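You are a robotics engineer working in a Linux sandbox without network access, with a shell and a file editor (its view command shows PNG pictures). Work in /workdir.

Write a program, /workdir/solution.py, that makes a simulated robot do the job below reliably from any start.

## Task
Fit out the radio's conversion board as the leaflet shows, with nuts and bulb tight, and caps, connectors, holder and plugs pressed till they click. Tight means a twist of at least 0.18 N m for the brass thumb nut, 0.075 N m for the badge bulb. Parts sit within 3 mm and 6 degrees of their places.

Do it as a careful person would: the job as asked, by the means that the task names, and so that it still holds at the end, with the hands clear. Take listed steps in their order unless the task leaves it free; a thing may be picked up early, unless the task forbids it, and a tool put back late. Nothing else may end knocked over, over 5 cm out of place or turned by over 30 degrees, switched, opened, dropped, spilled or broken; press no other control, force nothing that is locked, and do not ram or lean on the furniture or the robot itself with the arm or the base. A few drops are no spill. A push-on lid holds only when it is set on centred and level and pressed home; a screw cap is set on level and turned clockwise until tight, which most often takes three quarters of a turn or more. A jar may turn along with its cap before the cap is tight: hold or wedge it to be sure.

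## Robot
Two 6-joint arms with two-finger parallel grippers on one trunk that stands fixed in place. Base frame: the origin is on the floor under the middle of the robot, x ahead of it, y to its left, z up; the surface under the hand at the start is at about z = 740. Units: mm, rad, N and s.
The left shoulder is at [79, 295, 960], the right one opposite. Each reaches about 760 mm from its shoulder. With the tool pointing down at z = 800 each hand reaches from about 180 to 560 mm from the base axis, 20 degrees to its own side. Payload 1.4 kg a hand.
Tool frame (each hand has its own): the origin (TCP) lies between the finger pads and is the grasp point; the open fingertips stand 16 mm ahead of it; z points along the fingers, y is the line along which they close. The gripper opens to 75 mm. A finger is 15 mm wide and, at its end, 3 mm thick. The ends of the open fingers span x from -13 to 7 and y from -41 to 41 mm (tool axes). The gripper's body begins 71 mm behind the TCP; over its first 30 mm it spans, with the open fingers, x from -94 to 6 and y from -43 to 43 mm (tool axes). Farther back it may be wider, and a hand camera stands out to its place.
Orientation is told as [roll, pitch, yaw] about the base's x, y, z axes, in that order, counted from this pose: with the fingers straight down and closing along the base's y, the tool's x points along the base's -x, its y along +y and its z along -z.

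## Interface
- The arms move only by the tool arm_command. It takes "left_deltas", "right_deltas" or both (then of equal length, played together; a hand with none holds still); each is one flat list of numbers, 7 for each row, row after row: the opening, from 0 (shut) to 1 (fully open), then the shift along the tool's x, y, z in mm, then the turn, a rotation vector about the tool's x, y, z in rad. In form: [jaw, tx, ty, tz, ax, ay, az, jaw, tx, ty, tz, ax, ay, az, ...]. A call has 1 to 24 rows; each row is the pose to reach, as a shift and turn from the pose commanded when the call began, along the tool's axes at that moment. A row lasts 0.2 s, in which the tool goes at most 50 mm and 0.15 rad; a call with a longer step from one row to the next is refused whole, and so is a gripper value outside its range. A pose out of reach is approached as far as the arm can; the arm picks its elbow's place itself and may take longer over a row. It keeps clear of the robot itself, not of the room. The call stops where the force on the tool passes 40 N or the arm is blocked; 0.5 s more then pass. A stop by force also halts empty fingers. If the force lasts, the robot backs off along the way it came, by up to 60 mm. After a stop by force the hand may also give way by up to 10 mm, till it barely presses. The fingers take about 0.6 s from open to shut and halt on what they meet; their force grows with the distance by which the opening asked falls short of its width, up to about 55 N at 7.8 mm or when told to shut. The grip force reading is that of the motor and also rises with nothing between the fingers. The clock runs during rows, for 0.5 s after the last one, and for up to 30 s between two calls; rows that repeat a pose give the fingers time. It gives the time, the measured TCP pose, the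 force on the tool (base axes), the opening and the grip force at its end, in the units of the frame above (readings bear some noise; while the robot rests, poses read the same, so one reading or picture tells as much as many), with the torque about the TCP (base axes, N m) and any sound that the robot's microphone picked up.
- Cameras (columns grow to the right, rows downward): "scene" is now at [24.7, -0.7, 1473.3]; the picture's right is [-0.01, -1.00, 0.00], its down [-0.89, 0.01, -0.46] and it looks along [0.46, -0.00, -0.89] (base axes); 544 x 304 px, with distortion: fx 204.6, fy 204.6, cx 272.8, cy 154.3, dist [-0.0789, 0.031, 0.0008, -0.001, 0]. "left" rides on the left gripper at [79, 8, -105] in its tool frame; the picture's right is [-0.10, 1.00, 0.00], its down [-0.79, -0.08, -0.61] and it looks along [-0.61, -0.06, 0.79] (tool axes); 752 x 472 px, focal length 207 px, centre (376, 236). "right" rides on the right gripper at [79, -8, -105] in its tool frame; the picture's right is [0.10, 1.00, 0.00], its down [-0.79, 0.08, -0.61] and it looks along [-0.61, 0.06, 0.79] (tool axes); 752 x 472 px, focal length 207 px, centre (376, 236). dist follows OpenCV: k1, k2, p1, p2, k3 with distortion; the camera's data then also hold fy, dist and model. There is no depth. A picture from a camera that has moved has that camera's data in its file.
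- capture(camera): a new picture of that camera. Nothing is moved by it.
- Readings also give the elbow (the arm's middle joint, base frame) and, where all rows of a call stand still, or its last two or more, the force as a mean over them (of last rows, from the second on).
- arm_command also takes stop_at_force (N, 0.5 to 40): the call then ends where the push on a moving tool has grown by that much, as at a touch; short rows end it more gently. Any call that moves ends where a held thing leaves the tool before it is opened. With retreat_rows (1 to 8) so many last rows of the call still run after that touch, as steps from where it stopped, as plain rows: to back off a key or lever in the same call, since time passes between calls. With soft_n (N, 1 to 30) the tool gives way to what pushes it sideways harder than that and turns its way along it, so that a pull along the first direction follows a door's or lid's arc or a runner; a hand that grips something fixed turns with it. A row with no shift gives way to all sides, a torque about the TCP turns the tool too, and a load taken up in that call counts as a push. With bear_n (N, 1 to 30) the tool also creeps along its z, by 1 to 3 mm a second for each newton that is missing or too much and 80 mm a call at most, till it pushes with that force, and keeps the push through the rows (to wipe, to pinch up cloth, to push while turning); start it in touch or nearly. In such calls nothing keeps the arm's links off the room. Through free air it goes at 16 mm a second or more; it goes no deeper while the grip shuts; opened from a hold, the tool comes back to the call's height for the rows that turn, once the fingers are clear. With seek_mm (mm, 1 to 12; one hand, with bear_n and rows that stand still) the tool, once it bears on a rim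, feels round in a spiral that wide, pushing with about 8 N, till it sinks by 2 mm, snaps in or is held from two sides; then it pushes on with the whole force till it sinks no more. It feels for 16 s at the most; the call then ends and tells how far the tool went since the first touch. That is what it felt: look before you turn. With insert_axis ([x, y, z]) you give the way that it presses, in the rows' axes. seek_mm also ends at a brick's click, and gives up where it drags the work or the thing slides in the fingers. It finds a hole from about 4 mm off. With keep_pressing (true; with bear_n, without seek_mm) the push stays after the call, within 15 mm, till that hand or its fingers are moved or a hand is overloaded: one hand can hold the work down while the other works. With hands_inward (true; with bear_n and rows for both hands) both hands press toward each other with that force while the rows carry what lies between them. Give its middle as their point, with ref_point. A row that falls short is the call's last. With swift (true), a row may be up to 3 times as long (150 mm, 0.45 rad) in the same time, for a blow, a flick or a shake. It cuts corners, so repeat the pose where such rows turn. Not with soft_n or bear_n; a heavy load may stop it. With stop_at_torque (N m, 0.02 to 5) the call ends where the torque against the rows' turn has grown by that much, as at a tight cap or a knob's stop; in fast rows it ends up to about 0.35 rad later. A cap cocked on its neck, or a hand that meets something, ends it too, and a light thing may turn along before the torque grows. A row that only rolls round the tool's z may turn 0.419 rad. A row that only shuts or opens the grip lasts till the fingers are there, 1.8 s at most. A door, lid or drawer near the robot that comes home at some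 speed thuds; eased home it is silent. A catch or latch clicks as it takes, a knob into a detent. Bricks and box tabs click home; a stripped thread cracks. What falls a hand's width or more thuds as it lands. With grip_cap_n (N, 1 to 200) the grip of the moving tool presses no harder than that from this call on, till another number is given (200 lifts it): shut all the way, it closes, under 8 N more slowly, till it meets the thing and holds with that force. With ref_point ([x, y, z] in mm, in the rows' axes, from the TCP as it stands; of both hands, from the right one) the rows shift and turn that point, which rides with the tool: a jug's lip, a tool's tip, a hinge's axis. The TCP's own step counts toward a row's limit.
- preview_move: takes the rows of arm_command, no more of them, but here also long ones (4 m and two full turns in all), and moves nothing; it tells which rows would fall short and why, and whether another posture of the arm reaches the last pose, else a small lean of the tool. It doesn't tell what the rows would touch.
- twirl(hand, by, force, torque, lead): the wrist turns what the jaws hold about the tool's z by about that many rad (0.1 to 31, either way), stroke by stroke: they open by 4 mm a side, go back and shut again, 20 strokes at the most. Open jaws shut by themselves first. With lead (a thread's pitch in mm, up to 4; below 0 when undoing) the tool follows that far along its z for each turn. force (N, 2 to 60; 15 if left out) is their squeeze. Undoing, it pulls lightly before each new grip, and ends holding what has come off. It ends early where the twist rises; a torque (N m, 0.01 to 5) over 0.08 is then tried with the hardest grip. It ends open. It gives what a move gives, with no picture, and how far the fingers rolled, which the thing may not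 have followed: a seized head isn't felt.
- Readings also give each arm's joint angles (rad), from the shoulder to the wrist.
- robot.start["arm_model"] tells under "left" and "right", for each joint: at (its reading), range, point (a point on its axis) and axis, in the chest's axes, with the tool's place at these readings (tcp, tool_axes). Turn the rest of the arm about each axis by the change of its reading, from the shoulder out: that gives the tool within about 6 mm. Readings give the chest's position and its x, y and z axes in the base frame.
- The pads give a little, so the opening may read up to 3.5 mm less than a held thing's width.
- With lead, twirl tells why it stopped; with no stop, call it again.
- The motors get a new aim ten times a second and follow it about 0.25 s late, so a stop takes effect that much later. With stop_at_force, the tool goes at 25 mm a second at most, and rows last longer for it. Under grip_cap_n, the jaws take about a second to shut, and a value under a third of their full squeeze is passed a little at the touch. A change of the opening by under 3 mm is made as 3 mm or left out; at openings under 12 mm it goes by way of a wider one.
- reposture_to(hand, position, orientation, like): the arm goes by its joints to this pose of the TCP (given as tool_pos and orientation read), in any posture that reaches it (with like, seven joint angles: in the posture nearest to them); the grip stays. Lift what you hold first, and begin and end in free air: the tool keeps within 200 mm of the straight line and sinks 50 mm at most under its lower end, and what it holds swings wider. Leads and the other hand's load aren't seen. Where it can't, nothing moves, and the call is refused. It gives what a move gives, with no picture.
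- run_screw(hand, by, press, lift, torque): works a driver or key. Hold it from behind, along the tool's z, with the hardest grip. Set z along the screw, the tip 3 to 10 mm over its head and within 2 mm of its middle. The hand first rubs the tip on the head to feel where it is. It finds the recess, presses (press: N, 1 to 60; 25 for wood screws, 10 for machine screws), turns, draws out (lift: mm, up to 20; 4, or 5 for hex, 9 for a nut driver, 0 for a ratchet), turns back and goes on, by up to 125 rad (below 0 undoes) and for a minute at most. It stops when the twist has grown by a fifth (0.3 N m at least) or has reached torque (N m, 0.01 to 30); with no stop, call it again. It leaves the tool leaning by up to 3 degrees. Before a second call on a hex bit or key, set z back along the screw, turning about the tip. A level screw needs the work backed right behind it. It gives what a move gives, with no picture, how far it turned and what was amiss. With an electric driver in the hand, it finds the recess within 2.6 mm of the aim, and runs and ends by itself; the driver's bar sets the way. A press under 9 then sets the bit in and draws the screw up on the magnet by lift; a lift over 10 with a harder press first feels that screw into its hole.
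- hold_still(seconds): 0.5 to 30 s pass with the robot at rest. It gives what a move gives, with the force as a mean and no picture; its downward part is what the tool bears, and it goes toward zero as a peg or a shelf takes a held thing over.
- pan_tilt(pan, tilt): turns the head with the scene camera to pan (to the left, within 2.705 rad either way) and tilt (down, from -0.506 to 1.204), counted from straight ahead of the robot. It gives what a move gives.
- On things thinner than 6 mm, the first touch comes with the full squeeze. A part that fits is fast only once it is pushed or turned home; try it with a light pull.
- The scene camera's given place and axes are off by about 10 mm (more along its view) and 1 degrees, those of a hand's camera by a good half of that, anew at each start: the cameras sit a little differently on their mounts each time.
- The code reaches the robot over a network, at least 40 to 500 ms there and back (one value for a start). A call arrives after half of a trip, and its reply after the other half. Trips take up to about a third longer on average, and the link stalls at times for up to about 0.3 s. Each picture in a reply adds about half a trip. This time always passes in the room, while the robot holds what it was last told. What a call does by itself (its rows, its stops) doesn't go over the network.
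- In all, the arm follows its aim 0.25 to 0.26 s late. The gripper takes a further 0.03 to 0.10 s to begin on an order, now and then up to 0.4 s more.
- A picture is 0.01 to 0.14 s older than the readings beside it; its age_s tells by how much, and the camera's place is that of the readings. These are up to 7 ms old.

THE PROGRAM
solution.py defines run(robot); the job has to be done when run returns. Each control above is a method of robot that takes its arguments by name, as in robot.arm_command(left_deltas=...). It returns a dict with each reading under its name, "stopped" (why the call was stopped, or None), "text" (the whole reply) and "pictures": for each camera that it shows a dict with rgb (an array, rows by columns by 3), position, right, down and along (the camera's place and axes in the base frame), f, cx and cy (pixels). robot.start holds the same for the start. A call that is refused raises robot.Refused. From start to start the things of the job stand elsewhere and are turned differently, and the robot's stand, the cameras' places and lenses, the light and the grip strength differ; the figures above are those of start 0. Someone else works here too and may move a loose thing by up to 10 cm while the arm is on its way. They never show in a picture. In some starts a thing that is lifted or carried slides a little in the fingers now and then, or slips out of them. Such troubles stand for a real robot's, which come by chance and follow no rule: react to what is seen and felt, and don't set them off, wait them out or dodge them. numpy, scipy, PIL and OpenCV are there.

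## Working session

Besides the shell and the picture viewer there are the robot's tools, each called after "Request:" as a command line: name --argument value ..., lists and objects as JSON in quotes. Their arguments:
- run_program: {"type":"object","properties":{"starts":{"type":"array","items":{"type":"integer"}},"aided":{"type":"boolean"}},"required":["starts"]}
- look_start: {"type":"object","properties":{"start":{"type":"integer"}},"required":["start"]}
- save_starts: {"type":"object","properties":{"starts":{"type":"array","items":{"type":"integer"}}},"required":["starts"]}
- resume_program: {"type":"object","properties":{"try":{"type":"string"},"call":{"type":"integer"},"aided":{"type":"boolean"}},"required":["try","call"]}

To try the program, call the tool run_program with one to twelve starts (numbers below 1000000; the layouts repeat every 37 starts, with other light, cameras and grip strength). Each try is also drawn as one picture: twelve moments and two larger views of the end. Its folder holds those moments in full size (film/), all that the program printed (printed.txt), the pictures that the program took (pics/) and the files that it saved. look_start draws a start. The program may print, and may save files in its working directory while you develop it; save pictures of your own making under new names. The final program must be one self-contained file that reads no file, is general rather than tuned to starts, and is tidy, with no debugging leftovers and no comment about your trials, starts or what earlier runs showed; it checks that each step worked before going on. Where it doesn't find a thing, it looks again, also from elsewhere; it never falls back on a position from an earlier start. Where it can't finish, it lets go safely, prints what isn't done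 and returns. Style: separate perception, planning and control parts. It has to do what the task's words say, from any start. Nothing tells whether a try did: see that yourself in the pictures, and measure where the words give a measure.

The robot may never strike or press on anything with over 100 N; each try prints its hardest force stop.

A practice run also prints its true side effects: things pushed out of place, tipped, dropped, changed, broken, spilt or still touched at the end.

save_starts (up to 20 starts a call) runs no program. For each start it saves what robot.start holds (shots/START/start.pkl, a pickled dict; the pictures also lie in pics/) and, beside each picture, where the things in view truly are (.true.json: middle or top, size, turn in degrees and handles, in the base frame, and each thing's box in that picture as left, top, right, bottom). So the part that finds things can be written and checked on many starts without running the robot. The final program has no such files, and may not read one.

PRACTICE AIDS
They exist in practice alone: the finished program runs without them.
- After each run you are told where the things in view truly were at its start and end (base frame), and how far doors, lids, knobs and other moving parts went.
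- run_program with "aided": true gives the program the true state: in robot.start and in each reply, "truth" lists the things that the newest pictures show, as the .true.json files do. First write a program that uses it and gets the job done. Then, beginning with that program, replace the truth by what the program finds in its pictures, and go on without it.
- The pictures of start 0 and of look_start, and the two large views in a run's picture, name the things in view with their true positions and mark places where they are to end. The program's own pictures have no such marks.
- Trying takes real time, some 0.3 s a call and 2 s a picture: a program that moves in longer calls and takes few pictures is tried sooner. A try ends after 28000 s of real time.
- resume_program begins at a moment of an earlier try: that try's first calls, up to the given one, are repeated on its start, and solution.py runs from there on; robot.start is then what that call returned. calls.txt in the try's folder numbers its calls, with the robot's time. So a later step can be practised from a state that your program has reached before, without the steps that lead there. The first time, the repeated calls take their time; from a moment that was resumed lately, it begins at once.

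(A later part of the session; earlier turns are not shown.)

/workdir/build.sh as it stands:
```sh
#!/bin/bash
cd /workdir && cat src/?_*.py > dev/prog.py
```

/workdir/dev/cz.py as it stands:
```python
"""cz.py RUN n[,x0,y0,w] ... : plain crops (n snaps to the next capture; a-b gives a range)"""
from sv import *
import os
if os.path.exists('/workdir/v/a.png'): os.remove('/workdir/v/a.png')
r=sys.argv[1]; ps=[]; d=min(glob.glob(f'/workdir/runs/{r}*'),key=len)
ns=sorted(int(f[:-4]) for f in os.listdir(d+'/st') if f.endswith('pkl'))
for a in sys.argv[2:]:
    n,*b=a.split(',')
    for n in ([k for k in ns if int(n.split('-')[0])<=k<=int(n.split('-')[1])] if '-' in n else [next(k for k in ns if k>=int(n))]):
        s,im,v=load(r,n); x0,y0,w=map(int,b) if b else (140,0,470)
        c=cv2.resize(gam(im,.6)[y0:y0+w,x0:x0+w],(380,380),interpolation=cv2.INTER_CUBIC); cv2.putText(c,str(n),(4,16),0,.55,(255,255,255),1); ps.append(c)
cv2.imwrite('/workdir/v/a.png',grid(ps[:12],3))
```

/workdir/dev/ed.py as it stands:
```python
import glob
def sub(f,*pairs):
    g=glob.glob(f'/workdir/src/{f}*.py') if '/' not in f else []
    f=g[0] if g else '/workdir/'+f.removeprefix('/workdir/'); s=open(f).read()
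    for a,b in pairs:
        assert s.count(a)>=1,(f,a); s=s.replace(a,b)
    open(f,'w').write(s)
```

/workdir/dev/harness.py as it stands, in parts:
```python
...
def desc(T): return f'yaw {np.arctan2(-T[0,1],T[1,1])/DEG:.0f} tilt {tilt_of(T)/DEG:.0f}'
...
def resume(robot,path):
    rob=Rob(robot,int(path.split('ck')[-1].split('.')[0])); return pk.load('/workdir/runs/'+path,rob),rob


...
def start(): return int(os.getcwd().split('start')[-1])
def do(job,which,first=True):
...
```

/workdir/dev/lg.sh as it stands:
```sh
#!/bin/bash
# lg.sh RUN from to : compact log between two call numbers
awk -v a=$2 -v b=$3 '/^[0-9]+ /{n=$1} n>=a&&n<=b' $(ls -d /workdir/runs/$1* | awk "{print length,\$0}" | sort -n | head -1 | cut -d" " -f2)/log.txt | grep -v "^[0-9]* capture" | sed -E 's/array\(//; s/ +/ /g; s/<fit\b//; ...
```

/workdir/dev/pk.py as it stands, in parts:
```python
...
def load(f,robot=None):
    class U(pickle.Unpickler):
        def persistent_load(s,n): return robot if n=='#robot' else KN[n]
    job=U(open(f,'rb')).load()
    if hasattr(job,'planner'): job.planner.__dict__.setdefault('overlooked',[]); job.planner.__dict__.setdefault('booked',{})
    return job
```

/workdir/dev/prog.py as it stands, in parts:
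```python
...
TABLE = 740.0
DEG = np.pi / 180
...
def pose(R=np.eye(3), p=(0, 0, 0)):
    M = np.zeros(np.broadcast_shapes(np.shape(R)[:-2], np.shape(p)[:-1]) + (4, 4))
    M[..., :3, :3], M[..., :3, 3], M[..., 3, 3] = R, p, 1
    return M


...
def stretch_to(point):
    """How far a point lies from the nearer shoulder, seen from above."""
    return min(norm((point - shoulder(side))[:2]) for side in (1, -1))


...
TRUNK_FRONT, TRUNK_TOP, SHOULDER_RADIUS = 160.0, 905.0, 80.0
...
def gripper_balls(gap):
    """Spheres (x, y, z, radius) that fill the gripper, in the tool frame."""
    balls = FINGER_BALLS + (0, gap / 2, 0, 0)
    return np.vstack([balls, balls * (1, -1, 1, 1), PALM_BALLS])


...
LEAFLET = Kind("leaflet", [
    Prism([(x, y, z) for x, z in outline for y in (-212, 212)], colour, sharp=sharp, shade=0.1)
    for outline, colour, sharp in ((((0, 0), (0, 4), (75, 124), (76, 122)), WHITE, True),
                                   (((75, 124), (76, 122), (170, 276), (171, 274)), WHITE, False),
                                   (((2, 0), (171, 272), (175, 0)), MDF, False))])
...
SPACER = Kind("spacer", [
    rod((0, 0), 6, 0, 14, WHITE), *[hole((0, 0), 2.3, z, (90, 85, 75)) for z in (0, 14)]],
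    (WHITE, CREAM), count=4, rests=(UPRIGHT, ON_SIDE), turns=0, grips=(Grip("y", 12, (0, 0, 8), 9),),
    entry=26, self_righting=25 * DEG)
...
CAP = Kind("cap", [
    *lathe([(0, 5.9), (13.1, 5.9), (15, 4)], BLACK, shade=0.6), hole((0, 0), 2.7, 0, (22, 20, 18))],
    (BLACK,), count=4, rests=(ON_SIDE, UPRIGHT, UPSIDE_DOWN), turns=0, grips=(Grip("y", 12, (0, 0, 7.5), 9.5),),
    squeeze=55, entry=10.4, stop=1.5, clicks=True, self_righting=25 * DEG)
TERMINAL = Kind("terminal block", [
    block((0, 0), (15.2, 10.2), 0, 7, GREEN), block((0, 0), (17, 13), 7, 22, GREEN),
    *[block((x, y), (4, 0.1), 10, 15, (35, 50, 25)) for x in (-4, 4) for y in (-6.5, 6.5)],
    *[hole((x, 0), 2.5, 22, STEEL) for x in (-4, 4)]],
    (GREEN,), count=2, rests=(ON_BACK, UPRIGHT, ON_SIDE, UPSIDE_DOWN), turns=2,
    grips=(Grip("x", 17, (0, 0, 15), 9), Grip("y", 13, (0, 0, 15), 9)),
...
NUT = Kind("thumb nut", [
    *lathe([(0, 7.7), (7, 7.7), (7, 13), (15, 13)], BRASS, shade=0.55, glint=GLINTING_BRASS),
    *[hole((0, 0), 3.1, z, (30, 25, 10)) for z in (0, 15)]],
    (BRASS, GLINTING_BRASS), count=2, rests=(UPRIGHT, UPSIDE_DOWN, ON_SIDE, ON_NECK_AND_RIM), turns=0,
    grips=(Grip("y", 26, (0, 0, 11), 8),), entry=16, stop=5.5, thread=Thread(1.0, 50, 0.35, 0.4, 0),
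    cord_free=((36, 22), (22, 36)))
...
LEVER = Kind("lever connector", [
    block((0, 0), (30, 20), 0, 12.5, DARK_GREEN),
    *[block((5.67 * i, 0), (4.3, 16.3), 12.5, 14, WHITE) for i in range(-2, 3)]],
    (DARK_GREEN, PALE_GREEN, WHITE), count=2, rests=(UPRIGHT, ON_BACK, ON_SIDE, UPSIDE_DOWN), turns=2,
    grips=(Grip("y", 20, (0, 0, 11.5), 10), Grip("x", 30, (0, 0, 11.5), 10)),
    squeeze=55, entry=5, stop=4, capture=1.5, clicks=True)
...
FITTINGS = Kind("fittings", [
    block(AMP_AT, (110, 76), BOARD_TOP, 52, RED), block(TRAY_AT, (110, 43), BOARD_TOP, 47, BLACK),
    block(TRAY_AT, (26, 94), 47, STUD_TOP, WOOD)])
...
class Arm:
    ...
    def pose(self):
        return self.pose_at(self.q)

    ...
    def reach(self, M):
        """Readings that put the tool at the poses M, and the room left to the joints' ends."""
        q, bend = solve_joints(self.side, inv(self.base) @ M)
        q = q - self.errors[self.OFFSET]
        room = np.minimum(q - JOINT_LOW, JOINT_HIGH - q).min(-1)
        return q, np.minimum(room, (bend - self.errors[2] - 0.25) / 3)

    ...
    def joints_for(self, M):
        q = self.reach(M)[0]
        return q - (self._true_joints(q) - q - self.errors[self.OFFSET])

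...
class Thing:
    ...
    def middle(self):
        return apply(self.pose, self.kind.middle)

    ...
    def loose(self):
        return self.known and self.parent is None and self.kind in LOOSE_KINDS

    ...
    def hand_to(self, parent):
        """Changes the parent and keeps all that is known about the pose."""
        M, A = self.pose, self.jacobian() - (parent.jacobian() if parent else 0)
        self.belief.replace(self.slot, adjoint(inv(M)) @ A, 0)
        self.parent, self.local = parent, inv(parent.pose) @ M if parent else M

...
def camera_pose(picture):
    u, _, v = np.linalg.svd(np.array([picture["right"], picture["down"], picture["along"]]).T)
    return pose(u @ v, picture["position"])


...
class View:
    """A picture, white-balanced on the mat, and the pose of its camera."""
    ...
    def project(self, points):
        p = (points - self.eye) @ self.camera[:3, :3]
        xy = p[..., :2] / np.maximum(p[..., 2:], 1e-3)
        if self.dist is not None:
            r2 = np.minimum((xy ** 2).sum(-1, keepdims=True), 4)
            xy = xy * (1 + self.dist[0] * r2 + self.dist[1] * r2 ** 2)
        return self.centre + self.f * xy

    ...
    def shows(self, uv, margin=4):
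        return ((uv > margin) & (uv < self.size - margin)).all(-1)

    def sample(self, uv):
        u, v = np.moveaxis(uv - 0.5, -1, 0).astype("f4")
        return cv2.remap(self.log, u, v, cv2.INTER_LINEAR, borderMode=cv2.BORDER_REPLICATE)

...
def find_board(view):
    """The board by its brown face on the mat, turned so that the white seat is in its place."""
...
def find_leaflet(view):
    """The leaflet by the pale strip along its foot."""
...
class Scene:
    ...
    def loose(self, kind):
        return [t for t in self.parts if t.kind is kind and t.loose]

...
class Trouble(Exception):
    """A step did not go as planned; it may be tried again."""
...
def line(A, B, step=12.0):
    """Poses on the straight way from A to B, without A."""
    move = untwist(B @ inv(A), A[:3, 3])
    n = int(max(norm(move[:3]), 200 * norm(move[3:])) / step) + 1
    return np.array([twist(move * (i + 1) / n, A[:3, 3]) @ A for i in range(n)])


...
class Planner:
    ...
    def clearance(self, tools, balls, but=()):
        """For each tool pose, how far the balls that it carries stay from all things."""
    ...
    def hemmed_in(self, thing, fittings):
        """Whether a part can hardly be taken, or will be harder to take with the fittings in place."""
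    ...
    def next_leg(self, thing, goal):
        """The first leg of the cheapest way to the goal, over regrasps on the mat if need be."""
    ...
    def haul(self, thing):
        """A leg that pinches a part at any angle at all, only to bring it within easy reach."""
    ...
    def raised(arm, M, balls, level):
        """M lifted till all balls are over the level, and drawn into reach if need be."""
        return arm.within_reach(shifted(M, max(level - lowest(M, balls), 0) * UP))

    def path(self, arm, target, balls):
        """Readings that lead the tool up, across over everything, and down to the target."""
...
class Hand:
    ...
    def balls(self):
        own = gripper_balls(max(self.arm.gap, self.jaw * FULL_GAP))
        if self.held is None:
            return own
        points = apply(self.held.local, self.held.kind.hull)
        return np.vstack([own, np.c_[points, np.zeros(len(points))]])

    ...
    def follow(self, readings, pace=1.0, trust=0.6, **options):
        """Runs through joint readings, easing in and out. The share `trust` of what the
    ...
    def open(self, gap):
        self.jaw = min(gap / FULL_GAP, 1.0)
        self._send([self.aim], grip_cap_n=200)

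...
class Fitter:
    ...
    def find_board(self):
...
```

```bash
cd /workdir/dev && ls ../runs/041_start212/pics | head -5; cat > c33.py <<'EOF'
from harness import *
import glob,json
from PIL import Image
tiles=[]
for run in sorted(glob.glob('../runs/041_start*')):
    f=sorted(glob.glob(run+'/pics/*scene.png'))
    f=[x for x in f if not x.endswith('000_scene.png')][0]
    p=json.load(open(f[:-4]+'.json')); p['rgb']=np.array(Image.open(f).convert('RGB'))
    v=View(p,camera_pose(p)); B=find_board(v)[1]; L=find_leaflet(v)[1]
    xs=np.arange(100,1100,3.0); r=[]
    for dy in (-400,-300,300):
        uv=v.project(np.c_[xs,0*xs+B[1,3]+dy,0*xs+TABLE]); s=v.sample(uv[None])[0]; m=(s[:,1]-s[:,0]>0.08)
        r.append((xs[m].min(),xs[m].max()-B[0,3]) if m.any() else None)
    ys=np.arange(-1200,1200,3.0); uv=v.project(np.c_[0*ys+B[0,3],ys,0*ys+TABLE]); s=v.sample(uv[None])[0]; m=(s[:,1]-s[:,0]>0.08)&v.shows(uv)
    print(run[-3:],B[:2,3].round(),(L-B)[:2,3].round(),r,ys[m].min()-B[1,3],ys[m].max()-B[1,3])
EOF
python c33.py 2>&1 | sed 's/np.float64//g' | cut -c1-250; python - <<'EOF'
import json,glob,numpy as np
rows=[]
for d in glob.glob('/workdir/shots/*'):
    T={}
    for f in glob.glob(d+'/pics/*.true.json'):
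        j=json.load(open(f)); j=j if isinstance(j,list) else j.get('things',[])
        for t in j: T[(t['name'],tuple(np.round(t.get('centre',t.get('middle',[0,0,0])))))]=t
    b=[k[1] for k in T if k[0]=='conversion board']
    if not b: continue
    for (n,c) in T:
        if any(w in n for w in('spacer','cap','terminal','nut','lever','holder','bulb','amplif','supply','clamp')) and 'test' not in n: rows.append((c[0]-b[0][0],c[1]-b[0][1],c[0],n,d.split('/')[-1]))
print(len(rows)); print(sorted(rows)[-8:]); print(sorted(rows)[:3]); print(sorted(rows,key=lambda r:r[1])[:4],sorted(rows,key=lambda r:r[1])[-4:]); print(sorted(rows,key=lambda r:r[2])[:8])
EOF
```

```text
000_left.json
000_left.png
000_right.json
000_right.png
000_scene.json
189 [552. 136.] [192.  44.] [((349.0), (391.0)), ((349.0), (391.0)), ((340.0), (295.0))] -991.0 461.0
193 [560.  40.] [164.   8.] [((313.0), (374.0)), ((313.0), (374.0)), ((310.0), (371.0))] -796.0 461.0
197 [364. -32.] [172.  24.] [((184.0), (375.0)), ((184.0), (375.0)), ((175.0), (360.0))] -757.0 455.0
198 [500. -20.] [140.  -8.] [((256.0), (347.0)), ((256.0), (347.0)), ((259.0), (344.0))] -745.0 452.0
199 [588. 112.] [120.  -8.] [((316.0), (313.0)), ((316.0), (316.0)), ((319.0), (322.0))] -1219.0 446.0
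202 [572. 152.] [156. -32.] [((337.0), (335.0)), ((340.0), (332.0)), ((340.0), (338.0))] -758.0 445.0
205 [576.  76.] [164.  32.] [((355.0), (367.0)), ((355.0), (370.0)), ((367.0), (352.0))] -769.0 464.0
210 [556.  92.] [172.   4.] [((343.0), (366.0)), ((343.0), (366.0)), ((340.0), (363.0))] -755.0 454.0
211 [480. -32.] [184.  12.] [((256.0), (376.0)), ((256.0), (376.0)), ((256.0), (373.0))] -799.0 458.0
212 [384. 100.] [156.  52.] [((172.0), (343.0)), ((172.0), (346.0)), ((184.0), (265.0))] -1189.0 464.0
213 [440.  32.] [192. -24.] [((238.0), (386.0)), ((241.0), (659.0)), ((235.0), (377.0))] -785.0 442.0
215 [576.   4.] [188.  28.] [((373.0), (388.0)), ((373.0), (388.0)), ((373.0), (388.0))] -736.0 482.0
480
[(np.float64(160.0), np.float64(-301.0), np.float64(697.0), 'green terminal block', '6'), (np.float64(160.0), np.float64(295.0), np.float64(704.0), 'black power supply', '8'), (np.float64(163.0), np.float64(296.0), np.float64(638.0), 'black power supply', '5'), (np.float64(176.0), np.float64(-295.0), np.float64(651.0), 'white spacer', '26'), (np.float64(185.0), np.float64(-333.0), np.float64(660.0), 'white spacer', '26'), (np.float64(203.0), np.float64(269.0), np.float64(758.0), 'brass thumb nut', '29'), (np.float64(222.0), np.float64(-306.0), np.float64(680.0), 'white spacer', '28'), (np.float64(250.0), np.float64(-249.0), np.float64(757.0), 'red amplifier module', '7')]
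[(np.float64(-235.0), np.float64(-19.0), np.float64(301.0), 'black post cap', '31'), (np.float64(-223.0), np.float64(-171.0), np.float64(355.0), 'white spacer', '14'), (np.float64(-221.0), np.float64(-222.0), np.float64(323.0), 'black post cap', '8')]
[(np.float64(42.0), np.float64(-469.0), np.float64(590.0), 'green terminal block', '21'), (np.float64(-68.0), np.float64(-459.0), np.float64(439.0), 'white spacer', '2'), (np.float64(-63.0), np.float64(-457.0), np.float64(395.0), 'black post cap', '28'), (np.float64(105.0), np.float64(-455.0), np.float64(660.0), 'red amplifier module', '29')] [(np.float64(-101.0), np.float64(407.0), np.float64(424.0), 'wooden clamp bar', '22'), (np.float64(-49.0), np.float64(410.0), np.float64(476.0), 'wooden clamp bar', '9'), (np.float64(-102.0), np.float64(412.0), np.float64(467.0), 'green lever connector', '15'), (np.float64(-34.0), np.float64(417.0), np.float64(528.0), 'green lever connector', '4')]
[(np.float64(-201.0), np.float64(-209.0), np.float64(188.0), 'white spacer', '27'), (np.float64(-183.0), np.float64(91.0), np.float64(192.0), 'brass thumb nut', '12'), (np.float64(-193.0), np.float64(67.0), np.float64(196.0), 'black post cap', '27'), (np.float64(-190.0), np.float64(261.0), np.float64(199.0), 'green lever connector', '27'), (np.float64(-176.0), np.float64(-399.0), np.float64(199.0), 'white spacer', '12'), (np.float64(-172.0), np.float64(41.0), np.float64(203.0), 'green terminal block', '12'), (np.float64(-177.0), np.float64(115.0), np.float64(212.0), 'brass thumb nut', '27'), (np.float64(-172.0), np.float64(-300.0), np.float64(217.0), 'green terminal block', '27')]
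```

```bash
cd /workdir && dev/lg.sh 041_start197 297 309 200 | cut -c1-200 | grep -v "fit " | head -30; echo ....; dev/lg.sh 041_start197 357 370 200 | cut -c1-200 | grep -v "fit " | head -30; echo ....; dev/lg.sh 041_start205 985 1000 200 | cut -c1-200 | grep -v "fit " | head -30;  echo ....; dev/lg.sh 041_start197 569 580 200 | cut -c1-200 | grep -v "fit " | head -30; cat dev/pk.py | head -50
```

```text
 RESTS [0.55 0.85 1.38 0.08 -0.03 -0. ] 
CHECKPOINT 297
298 419s r travel<_look_at<observe 12 [268.4 -385.6 783.4] F [0. 0. 0.6]  gap 75.0 0.0
 LEG cap [290. -318. 746.] right yaw -55 tilt 40 -> yaw 75 tilt -35 [251. -363. 742.] width 12
300 425s r travel<pick<fetch 15 [284.2 -309.8 782.2] F [-0.3 -0.7 2.5]  gap 26.3 0.1
302 427s r glide<pick<fetch 3 [285.4 -311.9 767.1] F [-1.1 0.8 2. ]  gap 26.3 0.0
303 428s r glide<pick<fetch 4 [284.5 -310.8 751.8] F [0.6 -0.1 2. ]  gap 26.3 0.1
305 429s r close<pick<fetch 2 [284.5 -310.8 751.8] F [-0.19 -0.43 0.65]  gap 10.8 58.6
306 431s r glide<rise<pick 4 [285.1 -311.3 776.2] F [0.7 -0.1 -2.2]  gap 10.8 59.0
 TROUBLE no free path
308 432s r glide<rise<recover 5 [285.3 -310.9 794.5] F [0.7 -1. -3.5]  gap 10.8 58.8
309 434s r travel<lay<recover 5 [289.7 -336.3 772.2] F [-0.3 -0.5 1.7]  gap 10.8 58.5
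....
 RESTS [0.5 0.35 0.97 0.15 0.21 0. ] 
CHECKPOINT 357
358 492s r travel<_look_at<observe 22 [259.2 -518.7 779.6] F [0. -0.2 2.4]  gap 74.6 0.1
 LEG cap [257. -451. 746.] right yaw 73 tilt -35 -> yaw -90 tilt 40 [305. -378. 742.] width 12
360 499s r travel<pick<fetch 16 [236.5 -465.2 893.8] F [1.8 -0.2 1.3]  gap 25.8 0.1
361 503s r travel<pick<fetch 15 [260.6 -439.3 781.5] F [0. 0. 1.7]  gap 25.8 0.2
363 504s r glide<pick<fetch 2 [259.5 -439.7 768.7] F [-0.3 0.6 0. ]  gap 25.8 0.0
364 505s r glide<pick<fetch 3 [259.4 -440.6 753.9] F [-1. 1.5 3.1]  gap 25.8 0.2
366 506s r close<pick<fetch 2 [260.1 -441.3 754. ] F [-1.15 0.33 1.54]  gap 10.9 59.6
367 507s r glide<rise<pick 3 [261.3 -442.3 777.2] F [1.6 0.6 -2.9]  gap 10.9 59.1
 TROUBLE no free path
369 509s r glide<rise<recover 4 [262.2 -441.9 795.8] F [1.8 0. -2.8]  gap 10.9 58.8
370 510s r travel<lay<recover 4 [228.3 -397. 777.3] F [-0.5 -0.5 1.7]  gap 10.9 59.2
....
 RESTS [0.28 0.27 0.03 -0.12 0.19 0.46] 
CHECKPOINT 985
986 1737s l travel<_look_at<observe 16 [512.9 336.5 793.2] F [-0.6 0. 2.5]  gap 74.9 0.1
988 1740s l travel<_look_at<observe 4 [510.8 328.1 788.9] F [3.7 -0.3 0.9]  gap 74.9 0.0
 LEG lamp holder [456. 278. 753.] left yaw 69 tilt -35 -> yaw -13 tilt 55 final lean -0.00 width 26
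990 1744s l travel<pick<fetch 12 [460. 289.3 785.2] F [0.7 1.2 0.3]  gap 39.8 0.0
992 1746s l glide<pick<fetch 2 [459.2 289.8 773.9] F [1.3 0. 0.7]  gap 39.8 0.0
993 1747s l glide<pick<fetch 3 [458.4 288.7 758.4] F [-0.4 -0.7 0.8]  gap 39.8 0.0
995 1749s l settle<pick<fetch 3 [457.1 288.9 756.2] F [-2.6 -0.2 1.3]  gap 39.8 0.1
996 1751s l close<pick<fetch 2 [456.6 289.2 756.1] F [-5. -1.72 2.03]  gap 25.0 50.0
997 1752s l glide<rise<pick 3 [456.3 288.2 777.5] F [1.4 1. -2.7]  gap 25.0 50.5
 TROUBLE no free path
999 1754s l glide<rise<recover 4 [457.3 288.2 794.4] F [-0.1 0.5 -1.8]  gap 25.0 50.0
1000 1756s l travel<lay<recover 7 [410. 333.9 779.5] F [1.1 0.5 0.7]  gap 25.0 49.4
....
 RESTS [-0.09 0.5 0.15 0.3 -0.08 0.31] 
CHECKPOINT 569
570 768s l travel<_look_at<observe 11 [286.5 339.7 784.9] F [0.3 0. 1.8]  gap 74.8 0.0
 CORD False
 LEG thumb nut [207. 340. 748.] left yaw -75 tilt -25 -> yaw 76 tilt -25 final lean -0.00 width 26
572 776s l travel<pick<fetch 18 [212.3 330.1 833.6] F [1.1 0.3 1.4]  gap 39.8 0.2 left hand out of reach approached as far as the arm can: row 17 (row 17: the arm would meet the robot's body; short by
 TROUBLE the arm falls short
573 777s l open<recover<do 1 [212.4 330.7 833.8] F [0.85 -1.13 -0.28]  gap 46.8 0.1
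574 778s l glide<recover<do 1 [212.4 330.7 833.8] F [1.1 -1.1 -0.6]  gap 46.8 0.0
575 781s l travel<_look_at<observe 13 [287.7 357.3 785.1] F [0.1 -0.7 2. ]  gap 74.8 0.1
 CORD False
 LEG thumb nut [244. 377. 748.] left yaw 75 tilt -10 -> yaw 76 tilt -10 final lean -0.00 width 26
577 788s l travel<pick<fetch 19 [249.4 385.5 791.4] F [0.1 -0.2 1.5]  gap 39.8 0.0
579 789s l glide<pick<fetch 2 [250.7 386.1 777.8] F [-0.7 -0.8 1.6]  gap 39.8 0.0
580 790s l glide<pick<fetch 3 [250.4 385.8 762. ] F [-0.8 -0.1 1.6]  gap 39.8 0.1
import pickle,prog
KN={v.name:v for v in vars(prog).values() if isinstance(v,prog.Kind)}
class P(pickle.Pickler):
    def persistent_id(s,o): return o.name if isinstance(o,prog.Kind) else '#robot' if getattr(type(o),'IS_ROBOT',0) else None
def save(o,f):
    with open(f,'wb') as h: P(h).dump(o)
def load(f,robot=None):
    class U(pickle.Unpickler):
        def persistent_load(s,n): return robot if n=='#robot' else KN[n]
    job=U(open(f,'rb')).load()
    if hasattr(job,'planner'): job.planner.__dict__.setdefault('overlooked',[]); job.planner.__dict__.setdefault('booked',{})
    return job
```

```bash
cd /workdir/dev && cat > e51.py <<'EOF'
import ed
ed.sub('b_m',("TRUNK_FRONT, TRUNK_TOP, SHOULDER_RADIUS = 160.0, 905.0, 80.0","TRUNK_FRONT, TRUNK_TOP, SHOULDER_RADIUS = 168.0, 868.0, 76.0     # with the margin that the arms keep"))
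ed.sub('f_p',("""        room = np.minimum(0.6 * (body - balls[:, 3]).min(1), self.FAR)
""","""        room = np.minimum(0.6 * (np.minimum(body, self.scene.wall - x) - balls[:, 3]).min(1), self.FAR)
"""),('''        raise Trouble("no free path", target)''','''        raise Trouble("no free path")'''),
('''    """A step did not go as planned; it may be tried again."""

    def __init__(self, what, tool=None):
        super().__init__(what)
        self.tool = tool    # the tool pose that is to blame, if the hand did not get there
''','''    """A step did not go as planned; it may be tried again."""
    tool = None     # the tool pose that is to blame, if the hand did not get there
'''))
ed.sub('h_s',("""        hand.follow(self.planner.path(hand.arm, target, hand.balls))

    def come_over""","""        try:
            hand.follow(self.planner.path(hand.arm, target, hand.balls))
        except Trouble as trouble:
            trouble.tool = target
            raise

    def come_over"""),
("""        farther = np.vstack([*map(self._outlooks, self.hands), self.scene.board.pose[:3, 3]])
""","""        corners = self.scene.board.pose[:3, 3] + np.array([(0, 0, 0), (230, 300, 0), (230, -300, 0)])
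        farther = np.vstack([*map(self._outlooks, self.hands), corners])
"""))
ed.sub('e_s',("""        x, y = spot[:2] - self.board.pose[:2, 3]
        return -290 < x < 250 and -545 < y < 480 and stretch_to(spot) < 745
""","""        x, y = spot[:2] - self.board.pose[:2, 3]
        return x > -290 and -545 < y < 480 and spot[0] < self.wall - 20 and stretch_to(spot) < 745
"""),("""    def last_seen(self, kind):""",'''    @property
    def wall(self):
        """The x of the wall behind the leaflet."""
        return self.leaflet.pose[0, 3] + LEAFLET.high[0] + 10

    def last_seen(self, kind):'''))
EOF
python e51.py; cd .. && ./build.sh && cd dev && cat > c34.py <<'EOF'
from harness import *
class R: start=None; n=0
for ck,kinds in (('041_start212/ck30',(SPACER,CAP,NUT,LEVER,TERMINAL)),('041_start212/ck179',(CAP,)),('041_start197/ck29',(SPACER,TERMINAL,NUT))):
    job=pk.load(f'/workdir/runs/{ck}.pkl',R()); sc=job.scene; job.planner.setbacks=[]
    for t in sc.parts:
        if t.loose and t.kind in kinds and t.middle[0]<225:
            place=[p for p in job.places if p.kind is t.kind][0]
            try:
                l=job.planner.haul(t) if t.kind is TERMINAL else job.planner.next_leg(t,place.pose)
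                T=l.start@l.grasp; print(ck,t.kind.name,t.middle.round(),l.arm.name,desc(T),'haul' if l.width is None else '',job.planner.clearance(T[None],gripper_balls(l.gap),sc.things),'hemmed',job.planner.hemmed_in(t,[FITTINGS]))
            except Trouble as e: print(ck,t.kind.name,t.middle.round(),e)
EOF
python c34.py
```

```text
041_start212/ck30 cap [202. 161. 746.] left yaw -15 tilt -20 haul [3.71] hemmed True
041_start212/ck30 spacer [ 197. -115.  747.] left yaw 30 tilt -25  [6.54] hemmed False
041_start212/ck30 lever connector [203. 357. 747.] left yaw 17 tilt -20  [7.59] hemmed False
041_start212/ck30 thumb nut [218. 210. 748.] left yaw 75 tilt -25  [8.55] hemmed False
041_start212/ck30 cap [ 157. -173.  746.] the cap is out of reach
041_start212/ck179 cap [185.  90. 748.] right yaw -15 tilt -25  [4.5] hemmed True
041_start197/ck29 spacer [ 220. -238.  747.] right yaw 75 tilt -20  [7.86] hemmed False
041_start197/ck29 spacer [ 197. -423.  747.] right yaw 30 tilt -25  [6.54] hemmed False
041_start197/ck29 terminal block [197.  20. 747.] left yaw 10 tilt -20 haul [3.21] hemmed True
041_start197/ck29 thumb nut [186.  69. 748.] left yaw -15 tilt -20  [2.92] hemmed True
041_start197/ck29 thumb nut [208. 339. 748.] left yaw 60 tilt -30  [6.64] hemmed False
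```

```bash
cd /workdir && cat > solution.py <<'EOF'
import sys; sys.path.insert(0,'/workdir/dev')
from harness import *
def run(robot):
    job,rob=resume(robot,'041_start212/ck179.pkl'); do(job,[5,6,7,8],False)
EOF
cd dev; python cz.py 041_start212 181 183 190 302 304 312 352
```

```text
(no output)
```

Request:
resume_program --try "041_start212" --call 179

```text
start 212: the program ran to its end; ended at 998 s after 302 calls; force stops 0; side effects: none; picture: runs/045_start212/film.png
truly, at the start (base frame, mm): conversion board middle [389.0, 95.0, 778.0], turned -88.0 degrees; red amplifier module middle [415.0, -171.0, 751.0], turned -139.0 degrees; white spacer middle [478.0, -263.0, 747.0], turned 109.0 degrees; white spacer middle [526.0, -160.0, 747.0], turned 75.0 degrees; white spacer middle [307.0, -350.0, 747.0], turned 95.0 degrees; white spacer middle [188.0, -114.0, 747.0], turned 130.0 degrees; black power supply middle [468.0, 323.0, 756.0], turned -90.0 degrees; wooden clamp bar middle [402.0, 316.0, 746.0], turned -21.0 degrees; black post cap middle [196.0, 162.0, 746.0], turned -93.0 degrees; black post cap middle [255.0, -90.0, 746.0], turned 178.0 degrees; black post cap middle [235.0, -148.0, 746.0], turned -17.0 degrees; green terminal block middle [274.0, -212.0, 746.0], turned 68.0 degrees; green terminal block middle [217.0, -205.0, 746.0], turned -103.0 degrees; brass thumb nut middle [245.0, 306.0, 747.0], turned 52.0 degrees; brass thumb nut middle [212.0, 210.0, 747.0], turned 148.0 degrees; green lever connector middle [199.0, 356.0, 747.0], turned -163.0 degrees
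truly, at the end (base frame, mm): conversion board middle [389.0, 95.0, 778.0], turned -88.0 degrees; red amplifier module middle [343.0, 156.0, 780.0], turned -88.0 degrees; black power supply middle [468.0, 323.0, 756.0], turned -90.0 degrees; wooden clamp bar middle [402.0, 316.0, 746.0], turned -21.0 degrees; black post cap middle [641.0, -93.0, 746.0], turned 46.0 degrees; black post cap middle [377.0, 108.0, 778.0], turned 64.0 degrees; green terminal block middle [274.0, -212.0, 746.0], turned 68.0 degrees; green terminal block middle [217.0, -205.0, 746.0], turned -103.0 degrees; brass thumb nut middle [245.0, 306.0, 747.0], turned 52.0 degrees; brass thumb nut middle [212.0, 210.0, 747.0], turned 148.0 degrees; green lever connector middle [199.0, 356.0, 747.0], turned -163.0 degrees; green lever connector middle [297.0, 277.0, 747.0], turned 101.0 degrees; badge lamp holder middle [292.0, 413.0, 753.0], turned 8.0 degrees; badge bulb middle [296.0, -106.0, 750.0], turned 140.0 degrees; supply plug middle [359.0, 419.0, 746.0], turned -90.0 degrees; green test lead middle [294.0, -508.0, 743.0]
FAILED 7 the fingers do not get down round the cap
FAILED 8 the arm falls short
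```

View /workdir/v/a.png

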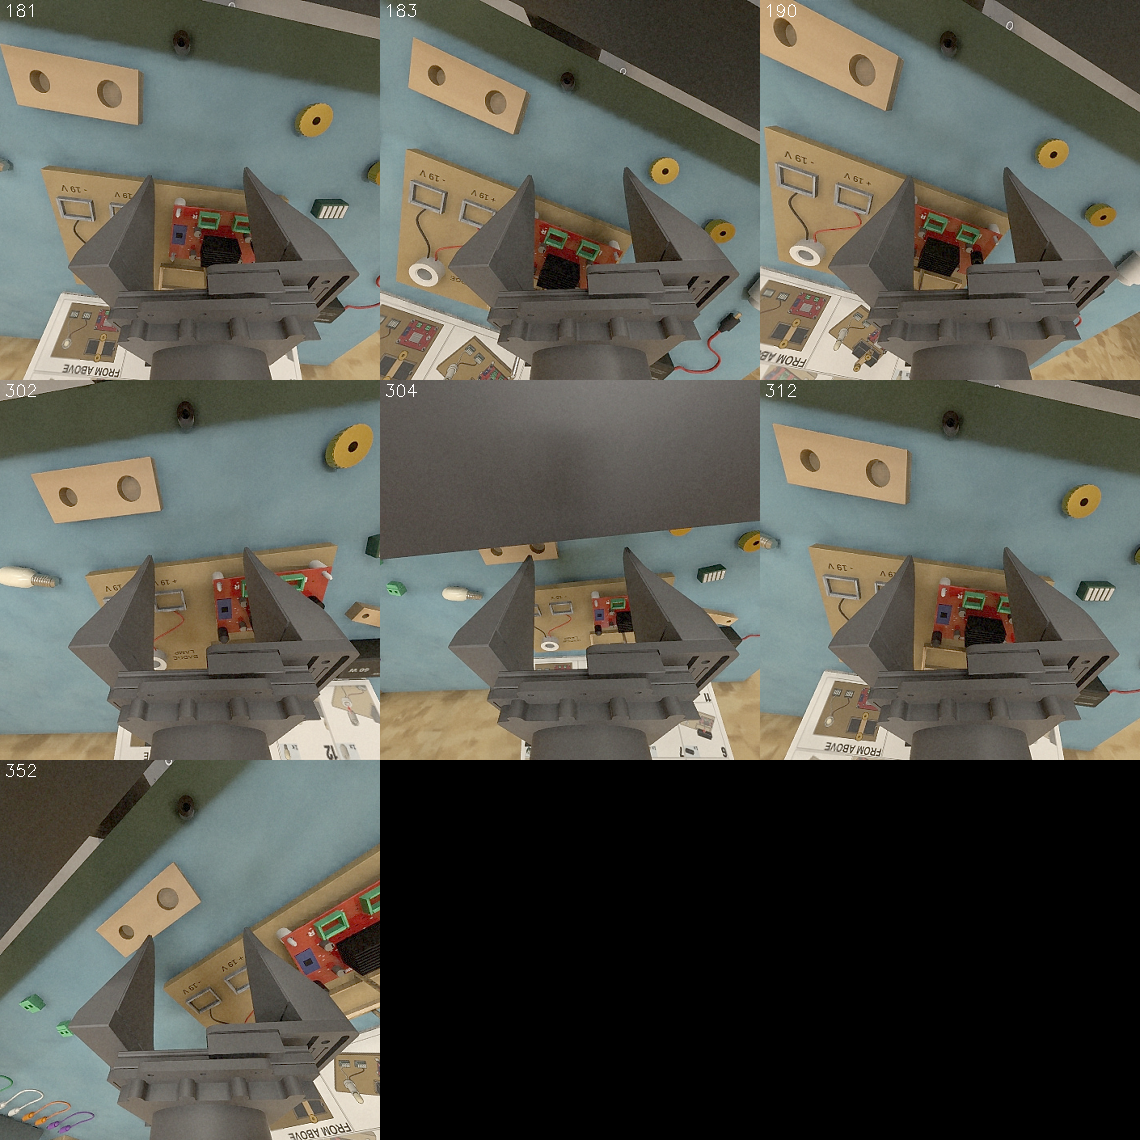

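```bash
cd /workdir && cat runs/045_start212/sum.txt | cut -c1-900; grep -v "fit board\|fit ampl" runs/045_start212/log.txt | sed 's/M \[[^]]*\]//; s/left hand out of reach, approached as far as the arm can//; s/right hand out of reach, approached as far as the arm can//' | tr -s ' ' | cut -c1-190 | awk '/STEP fit 7/{f=1} f' | grep -v "recover" | head -120
```

```text
fit 5 cap 179 H [185: the cap is not where it was] l
fit 6 cap 234 l l
fit 7 cap 300 H [318: no free path] s [361: the arm falls short] [365: the cap is not where it was] [371: the cap is not where it was] [377: the cap is not where it was] r r s [415: the arm falls short] [418: the arm falls short] H [435: the fingers do not get down round the cap]
FAILED 7
fit 8 cap 437 [439: the arm falls short] [442: the arm falls short] H [452: the cap is not where it was] [458: the arm falls short] [463: the arm falls short] [468: the arm falls short] [473: the arm falls short] [478: the arm falls short]
FAILED 8
cpu 75 calls 481 left [7, 8]
STEP fit 7 cap
301 596s l park<travel<_look_at 13 [385.8 331.9 920.4] F [ 3. -0.6 -0.9] gap 74.6 0.1
302 599s l park<travel<_look_at 13 [ 279.7 474. 1001.1] F [-1.8 -2.3 -3.3] gap 74.6 0.1
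303 603s r travel<_look_at<observe 15 [ 628.5 -141.8 856.5] F [4.8 0.3 0.4] gap 74.9 0.1
304 capture {'camera': 'right'} _look_at<observe<inspect
305 606s r travel<_look_at<observe 3 [ 633.5 -134.6 804.8] F [-0.7 -0.1 1. ] gap 74.9 0.0
306 capture {'camera': 'right'} _look_at<observe<inspect
 LEG cap [ 668. -102. 746.] right yaw 46 tilt 50 askew 38.25 lean 0.09 axis [-0.09 0.09 0.99]
307 610s r travel<pick<fetch 9 [ 656.1 -110.9 778.1] F [ 0.2 -0.9 0.9] gap 38.0 0.1
308 capture {'camera': 'right'} pick<fetch<fit
 fit cap 69 0.92 2 [-0.6 -2.3 1.1 -0.1 -0.1 -1.4]
309 612s r glide<pick<fetch 3 [ 657. -111.8 760.7] F [0.5 0.3 0.9] gap 38.0 0.1
310 614s r glide<pick<fetch 3 [ 656.7 -112.6 747.9] F [-0.3 -0.4 2.8] gap 38.0 0.0
311 capture {'camera': 'right'} pick<fetch<fit
 fit cap 70 0.76 1 [ 0.6 0.6 0.2 -0.1 -0.2 -2. ]
312 616s r settle<pick<fetch 5 [ 656.7 -110. 747.3] F [-4.8 -1.9 3.4] gap 38.0 0.1
313 618s r settle<pick<fetch 4 [ 657.4 -111. 746.7] F [2.9 0.1 3.6] gap 37.8 0.1
314 619s r settle<pick<fetch 4 [ 656.9 -110.5 746.9] F [-1.4 0. 2.5] gap 38.0 0.1
315 621s r settle<pick<fetch 4 [ 655.8 -113.1 746.9] F [-9.2 -3.3 5.5] gap 37.8 0.0
316 622s r close<pick<fetch 2 [ 656.8 -114.3 746.5] F [-7.3 -1.48 4.07] gap 14.2 57.5
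317 624s r glide<rise<pick 3 [ 656.1 -115.6 765.4] F [-5.9 -1. -0.3] gap 14.2 57.2
318 capture {'camera': 'right'} pick<fetch<fit
 fit cap 34 0.55 1 [ 5. 1.3 0.3 -0.6 0.6 -2.8]
 fit cap 34 0.56 1 [ 4.9 1. 0.4 -0.6 0.6 -3.3]
 fit cap 38 0.66 1 [ 5.3 1.3 0.3 -0.6 0.5 -3.9]
 TROUBLE no free path
322 634s r park<travel<_look_at 17 [ 278.3 -473.5 1000.6] F [ 1.7 -1.6 -0.4] gap 74.6 0.1
323 636s l travel<_look_at<observe 10 [308.8 245.3 791.1] F [0. 0.5 2.7] gap 74.6 0.0
324 capture {'camera': 'left'} _look_at<observe<reclaim
325 640s l park<travel<_look_at 10 [278.5 472.7 999.5] F [ 0.7 -0.3 -1.6] gap 74.6 0.1
326 644s r travel<_look_at<observe 16 [ 635.8 -136.4 792.7] F [-5.8 -0.3 0.9] gap 74.6 0.0
327 capture {'camera': 'right'} _look_at<observe<search
328 649s r travel<_look_at<observe 13 [ 583.3 -146.6 821. ] F [ 0. -0.7 -0.6] gap 74.6 0.1
329 652s r travel<_look_at<observe 12 [ 573.5 -180.3 800.1] F [-3.7 0.3 1.6] gap 74.6 0.0
330 capture {'camera': 'right'} _look_at<observe<search
331 656s r travel<_look_at<observe 12 [ 583.3 -125.8 882.2] F [5.9 1.1 0.5] gap 74.6 0.0
332 659s r travel<_look_at<observe 11 [621.8 -90.3 925. ] F [-3.1 -1.3 -3. ] gap 74.6 0.0
333 capture {'camera': 'right'} _look_at<observe<search
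334 663s r travel<_look_at<observe 8 [ 683. -183.8 865.3] F [-7.7 -2.2 1.2] gap 74.6 0.1
335 capture {'camera': 'right'} _look_at<observe<search
336 669s r travel<_look_at<observe 21 [ 548.3 -320.4 835.2] F [ 4.9 -0.9 -2. ] gap 74.6 0.0
337 capture {'camera': 'right'} _look_at<observe<search
338 672s r travel<_look_at<observe 6 [ 464.9 -259.7 870.5] F [ 5.3 0.2 -0.1] gap 74.6 0.1
339 capture {'camera': 'right'} _look_at<observe<search
340 675s r park<travel<_look_at 9 [ 277.4 -471. 997.3] F [ 0.8 0. -0.8] gap 74.6 0.1
341 678s l travel<_look_at<observe 12 [406. 116.7 870.9] F [-3.9 1.6 0.3] gap 74.6 0.2
342 capture {'camera': 'left'} _look_at<observe<search
343 683s l park<travel<_look_at 12 [274.1 475.7 998.2] F [3.3 2.4 1.4] gap 74.6 0.0
344 686s r travel<_look_at<observe 12 [ 324.1 -174.9 875.2] F [1.5 0.6 0.6] gap 74.6 0.0
345 capture {'camera': 'right'} _look_at<observe<search
346 690s r travel<_look_at<observe 5 [ 375.6 -293.9 882.1] F [ 0.4 0.2 -0.9] gap 74.6 0.2
347 capture {'camera': 'right'} _look_at<observe<search
348 694s r travel<_look_at<observe 9 [304. -39.5 865.1] F [-0.8 -2.1 -0.3] gap 74.6 0.1
349 capture {'camera': 'right'} _look_at<observe<search
350 699s r park<travel<_look_at 14 [ 275.2 -471.9 999. ] F [ 3.1 -1.8 0.4] gap 74.6 0.1
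351 701s l travel<_look_at<observe 9 [302.5 221.5 863.8] F [2. 0.2 0. ] gap 74.6 0.1
352 capture {'camera': 'left'} _look_at<observe<search
353 707s l travel<_look_at<observe 17 [550.2 462.8 853.2] F [1.5 2.1 0.5] gap 74.6 0.1
354 capture {'camera': 'left'} _look_at<observe<search
355 711s l travel<_look_at<observe 6 [462.8 397.7 865. ] F [ 6.3 3. -0.4] gap 74.6 0.0
356 capture {'camera': 'left'} _look_at<observe<search
357 716s l travel<_look_at<observe 15 [245.6 109.8 803.2] F [-0.5 0. 2.3] gap 74.6 0.1
358 capture {'camera': 'left'} _look_at<observe<inspect
359 720s l travel<_look_at<observe 4 [218.4 117.7 806. ] F [ 1.6 -1.6 -3.2] gap 74.6 0.0
360 capture {'camera': 'left'} _look_at<observe<inspect
 LEG cap [184. 91. 746.] left yaw -17 tilt -25 -> yaw -60 tilt 50 [339. 352. 742.] width 12
361 727s l travel<pick<fetch 14 [181.7 87.7 876.6] F [0.4 1. 1.4] gap 26.2 0.1 : row 12 (row 12: the arm would meet the robot's body; short by 38.0 mm and 0.0 rad)
 TROUBLE the arm falls short
364 732s l travel<_look_at<observe 12 [230.2 122.7 813.2] F [-0.3 -0.4 1.8] gap 75.0 0.0
365 capture {'camera': 'left'} _look_at<observe<inspect
 TROUBLE the cap is not where it was
368 738s l travel<_look_at<observe 9 [328.3 286.6 805.3] F [-0.2 0.2 1.4] gap 75.0 0.1
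369 capture {'camera': 'left'} _look_at<observe<reclaim
370 742s l travel<_look_at<observe 11 [548.9 422.9 820.7] F [-5.3 -3.5 0. ] gap 75.0 0.1
371 capture {'camera': 'left'} _look_at<observe<inspect
 TROUBLE the cap is not where it was
374 749s l travel<_look_at<observe 10 [327.8 268.4 793.4] F [-0.1 1.3 1.6] gap 75.0 0.1
375 capture {'camera': 'left'} _look_at<observe<reclaim
376 753s l travel<_look_at<observe 14 [634.4 571.7 792.9] F [-0.4 0.1 2.3] gap 75.0 0.1
377 capture {'camera': 'left'} _look_at<observe<inspect
 TROUBLE the cap is not where it was
380 760s l travel<_look_at<observe 14 [319.7 246.4 793.3] F [0.1 1.3 2.1] gap 75.0 0.1
381 capture {'camera': 'left'} _look_at<observe<reclaim
382 765s l travel<_look_at<observe 13 [513.6 593.4 797.8] F [-7.7 -5.9 1.3] gap 75.0 0.1
383 capture {'camera': 'left'} _look_at<observe<search
384 770s l travel<_look_at<observe 19 [471.1 513.5 818.8] F [ 6.3 4.3 -0.7] gap 75.0 0.0
385 775s l travel<_look_at<observe 18 [531.7 500.2 806.6] F [ 0.1 -0.9 1.2] gap 75.0 0.2
386 capture {'camera': 'left'} _look_at<observe<search
387 781s l travel<_look_at<observe 19 [623.6 605.8 830.7] F [-5.5 -4.2 1.1] gap 75.0 0.1
388 capture {'camera': 'left'} _look_at<observe<search
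389 784s l travel<_look_at<observe 5 [640.9 465.9 833.1] F [ 8.7 1.9 -2.1] gap 75.0 0.1
390 capture {'camera': 'left'} _look_at<observe<search
391 787s l travel<_look_at<observe 6 [563.2 377.5 856.6] F [ 7.9 -0.1 -0.6] gap 75.0 0.0
392 capture {'camera': 'left'} _look_at<observe<search
393 790s l travel<_look_at<observe 6 [418.1 374.6 879.6] F [4.3 0.4 0. ] gap 75.0 0.1
394 capture {'camera': 'left'} _look_at<observe<search
395 794s l travel<_look_at<observe 13 [346.5 467.9 874.4] F [-3.8 -1.2 0.1] gap 75.0 0.0
396 capture {'camera': 'left'} _look_at<observe<search
397 798s l travel<_look_at<observe 5 [338.1 337.1 884. ] F [ 3.8 1. -1.5] gap 75.0 0.1
398 capture {'camera': 'left'} _look_at<observe<search
399 802s l travel<_look_at<observe 6 [269.2 167.4 873.6] F [-2. 1.8 -0.1] gap 75.0 0.1
400 capture {'camera': 'left'} _look_at<observe<search
 REVIEW clamp bar [409. 320. 746.]
401 806s l travel<_look_at<observe 11 [451.8 306.8 811.5] F [-1.6 0.4 0.9] gap 75.0 0.1
402 capture {'camera': 'left'} _look_at<observe<inspect
 REVIEW clamp bar [303. 180. 766.]
403 810s l travel<_look_at<observe 10 [340.1 219.1 817. ] F [ 3. 0.7 -1.2] gap 75.0 0.0
404 capture {'camera': 'left'} _look_at<observe<inspect
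405 813s l travel<_look_at<observe 5 [393. 97.7 874.4] F [-4.9 3.1 -0.6] gap 75.0 0.0
406 capture {'camera': 'left'} _look_at<observe<search
407 816s l travel<_look_at<observe 5 [306.4 24.2 881.8] F [ 3.8 -3.1 -0.4] gap 75.0 0.0
408 capture {'camera': 'left'} _look_at<observe<search
409 821s l park<travel<_look_at 14 [276.1 475.7 997.6] F [0.9 0.7 0. ] gap 75.0 0.1
410 824s r travel<_look_at<observe 10 [ 463.1 -235.8 862. ] F [-1.2 0.3 1. ] gap 74.6 0.0
411 capture {'camera': 'right'} _look_at<observe<search
412 828s r park<travel<_look_at 10 [ 276.8 -471. 995.9] F [ 2.7 -2.1 1.2] gap 74.6 0.0
413 832s l travel<_look_at<observe 15 [238.4 28.7 816.2] F [0.7 0.3 1.8] gap 75.0 0.1
414 capture {'camera': 'left'} _look_at<observe<inspect
 LEG cap [186. 92. 748.] left yaw 31 tilt -20 -> yaw 90 tilt 45 [345. 478. 751.] width 12
415 839s l travel<pick<fetch 18 [182.1 96.3 876.2] F [-0.3 -0.8 1.6] gap 25.9 0.1 : row 16 (row 16: the arm would meet the robot's body; short by 41.0 mm and 0.0 rad)
```

```bash
cd /workdir/dev && cat > c35.py <<'EOF'
from harness import *
class R: start=None; n=0
job=pk.load('/workdir/runs/045_start212/ck300.pkl',R()); sc=job.scene; pl=job.planner; pl.setbacks=[]
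s=pickle.load(open('/workdir/runs/045_start212/st/318.pkl','rb')); arm=sc.arms['right']; arm.q=arm.joints_for(s['tool'])
print(sc.leaflet.pose[:3,3],np.arctan2(sc.leaflet.pose[1,0],sc.leaflet.pose[0,0])/DEG,sc.wall,desc(arm.pose),arm.pose[:3,3],arm.q)
t=min(sc.loose(CAP),key=lambda t:-t.middle[0]); print(t.middle); t.hand_to(arm); balls=gripper_balls(14)
for level in TABLE+np.array([45,75,110,150,200,260]):
    T=pl.raised(arm,arm.pose,balls,level); print(level,T[:3,3],arm.reach(T)[1],pl.clearance(line(arm.pose,T),balls).min())
EOF
python c35.py; python cz.py 045_start212 306 308 311 318 327 335; grep -A3 "^318 " ../runs/045_start212/log.txt | head -3;  sed -n '/^318 /,/^322 /p' ../runs/045_start212/log.txt | cut -c1-150 | tail -6
```

```text
[552.09 139.54 740.01] -1.2701341503364596 737.0870194975637 yaw 43 tilt 49 [ 660.84 -108.56  775.59] [ 0.21  1.21  0.94  0.29  1.13 -0.33]
[ 668.32 -102.68  745.91]
785.0 [ 660.84 -108.56  799.72] 0.1454748898187519 -1.8337896287099529
815.0 [ 660.84 -108.56  829.72] 0.13389444311827012 -1.8336297060312763
850.0 [ 660.84 -108.56  864.72] 0.1094422080767865 -1.8336703153185603
890.0 [ 660.84 -108.56  904.72] 0.06040264623044237 -1.8337473824591957
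940.0 [ 651.31 -111.6   954.72] 0.011787746303192534 -1.6165809321015558
1000.0 [ 613.2  -123.74 1014.72] 0.07853376230587487 -1.060036070525797
318 capture {'camera': 'right'} pick<fetch<fit
      fit cap 34 0.55 1 [ 5.   1.3  0.3 -0.6  0.6 -2.8]
      fit cap 34 0.56 1 [ 4.9  1.   0.4 -0.6  0.6 -3.3]
      fit cap 38 0.66 1 [ 5.3  1.3  0.3 -0.6  0.5 -3.9]
   TROUBLE no free path
319 626s r glide<rise<recover 4 [ 654.4 -115.8  779.1] F [ 0.7  0.5 -2.1] M [-0.02 -0.06  0.  ] gap 14.2 57.1
320 628s r open<recover<do 1 [ 654.4 -116.1  779.3] F [ 0.76  0.01 -2.35] M [-0.02 -0.03 -0.01] gap 21.2 0.1
321 629s r glide<recover<do 3 [ 653.6 -117.   792.8] F [ 0.4  0.1 -1.1] M [ 0.04 -0.04  0.  ] gap 21.2 0.0
322 634s r park<travel<_look_at 17 [ 278.3 -473.5 1000.6] F [ 1.7 -1.6 -0.4] M [ 0.01 -0.04  0.03] gap 74.6 0.1
```

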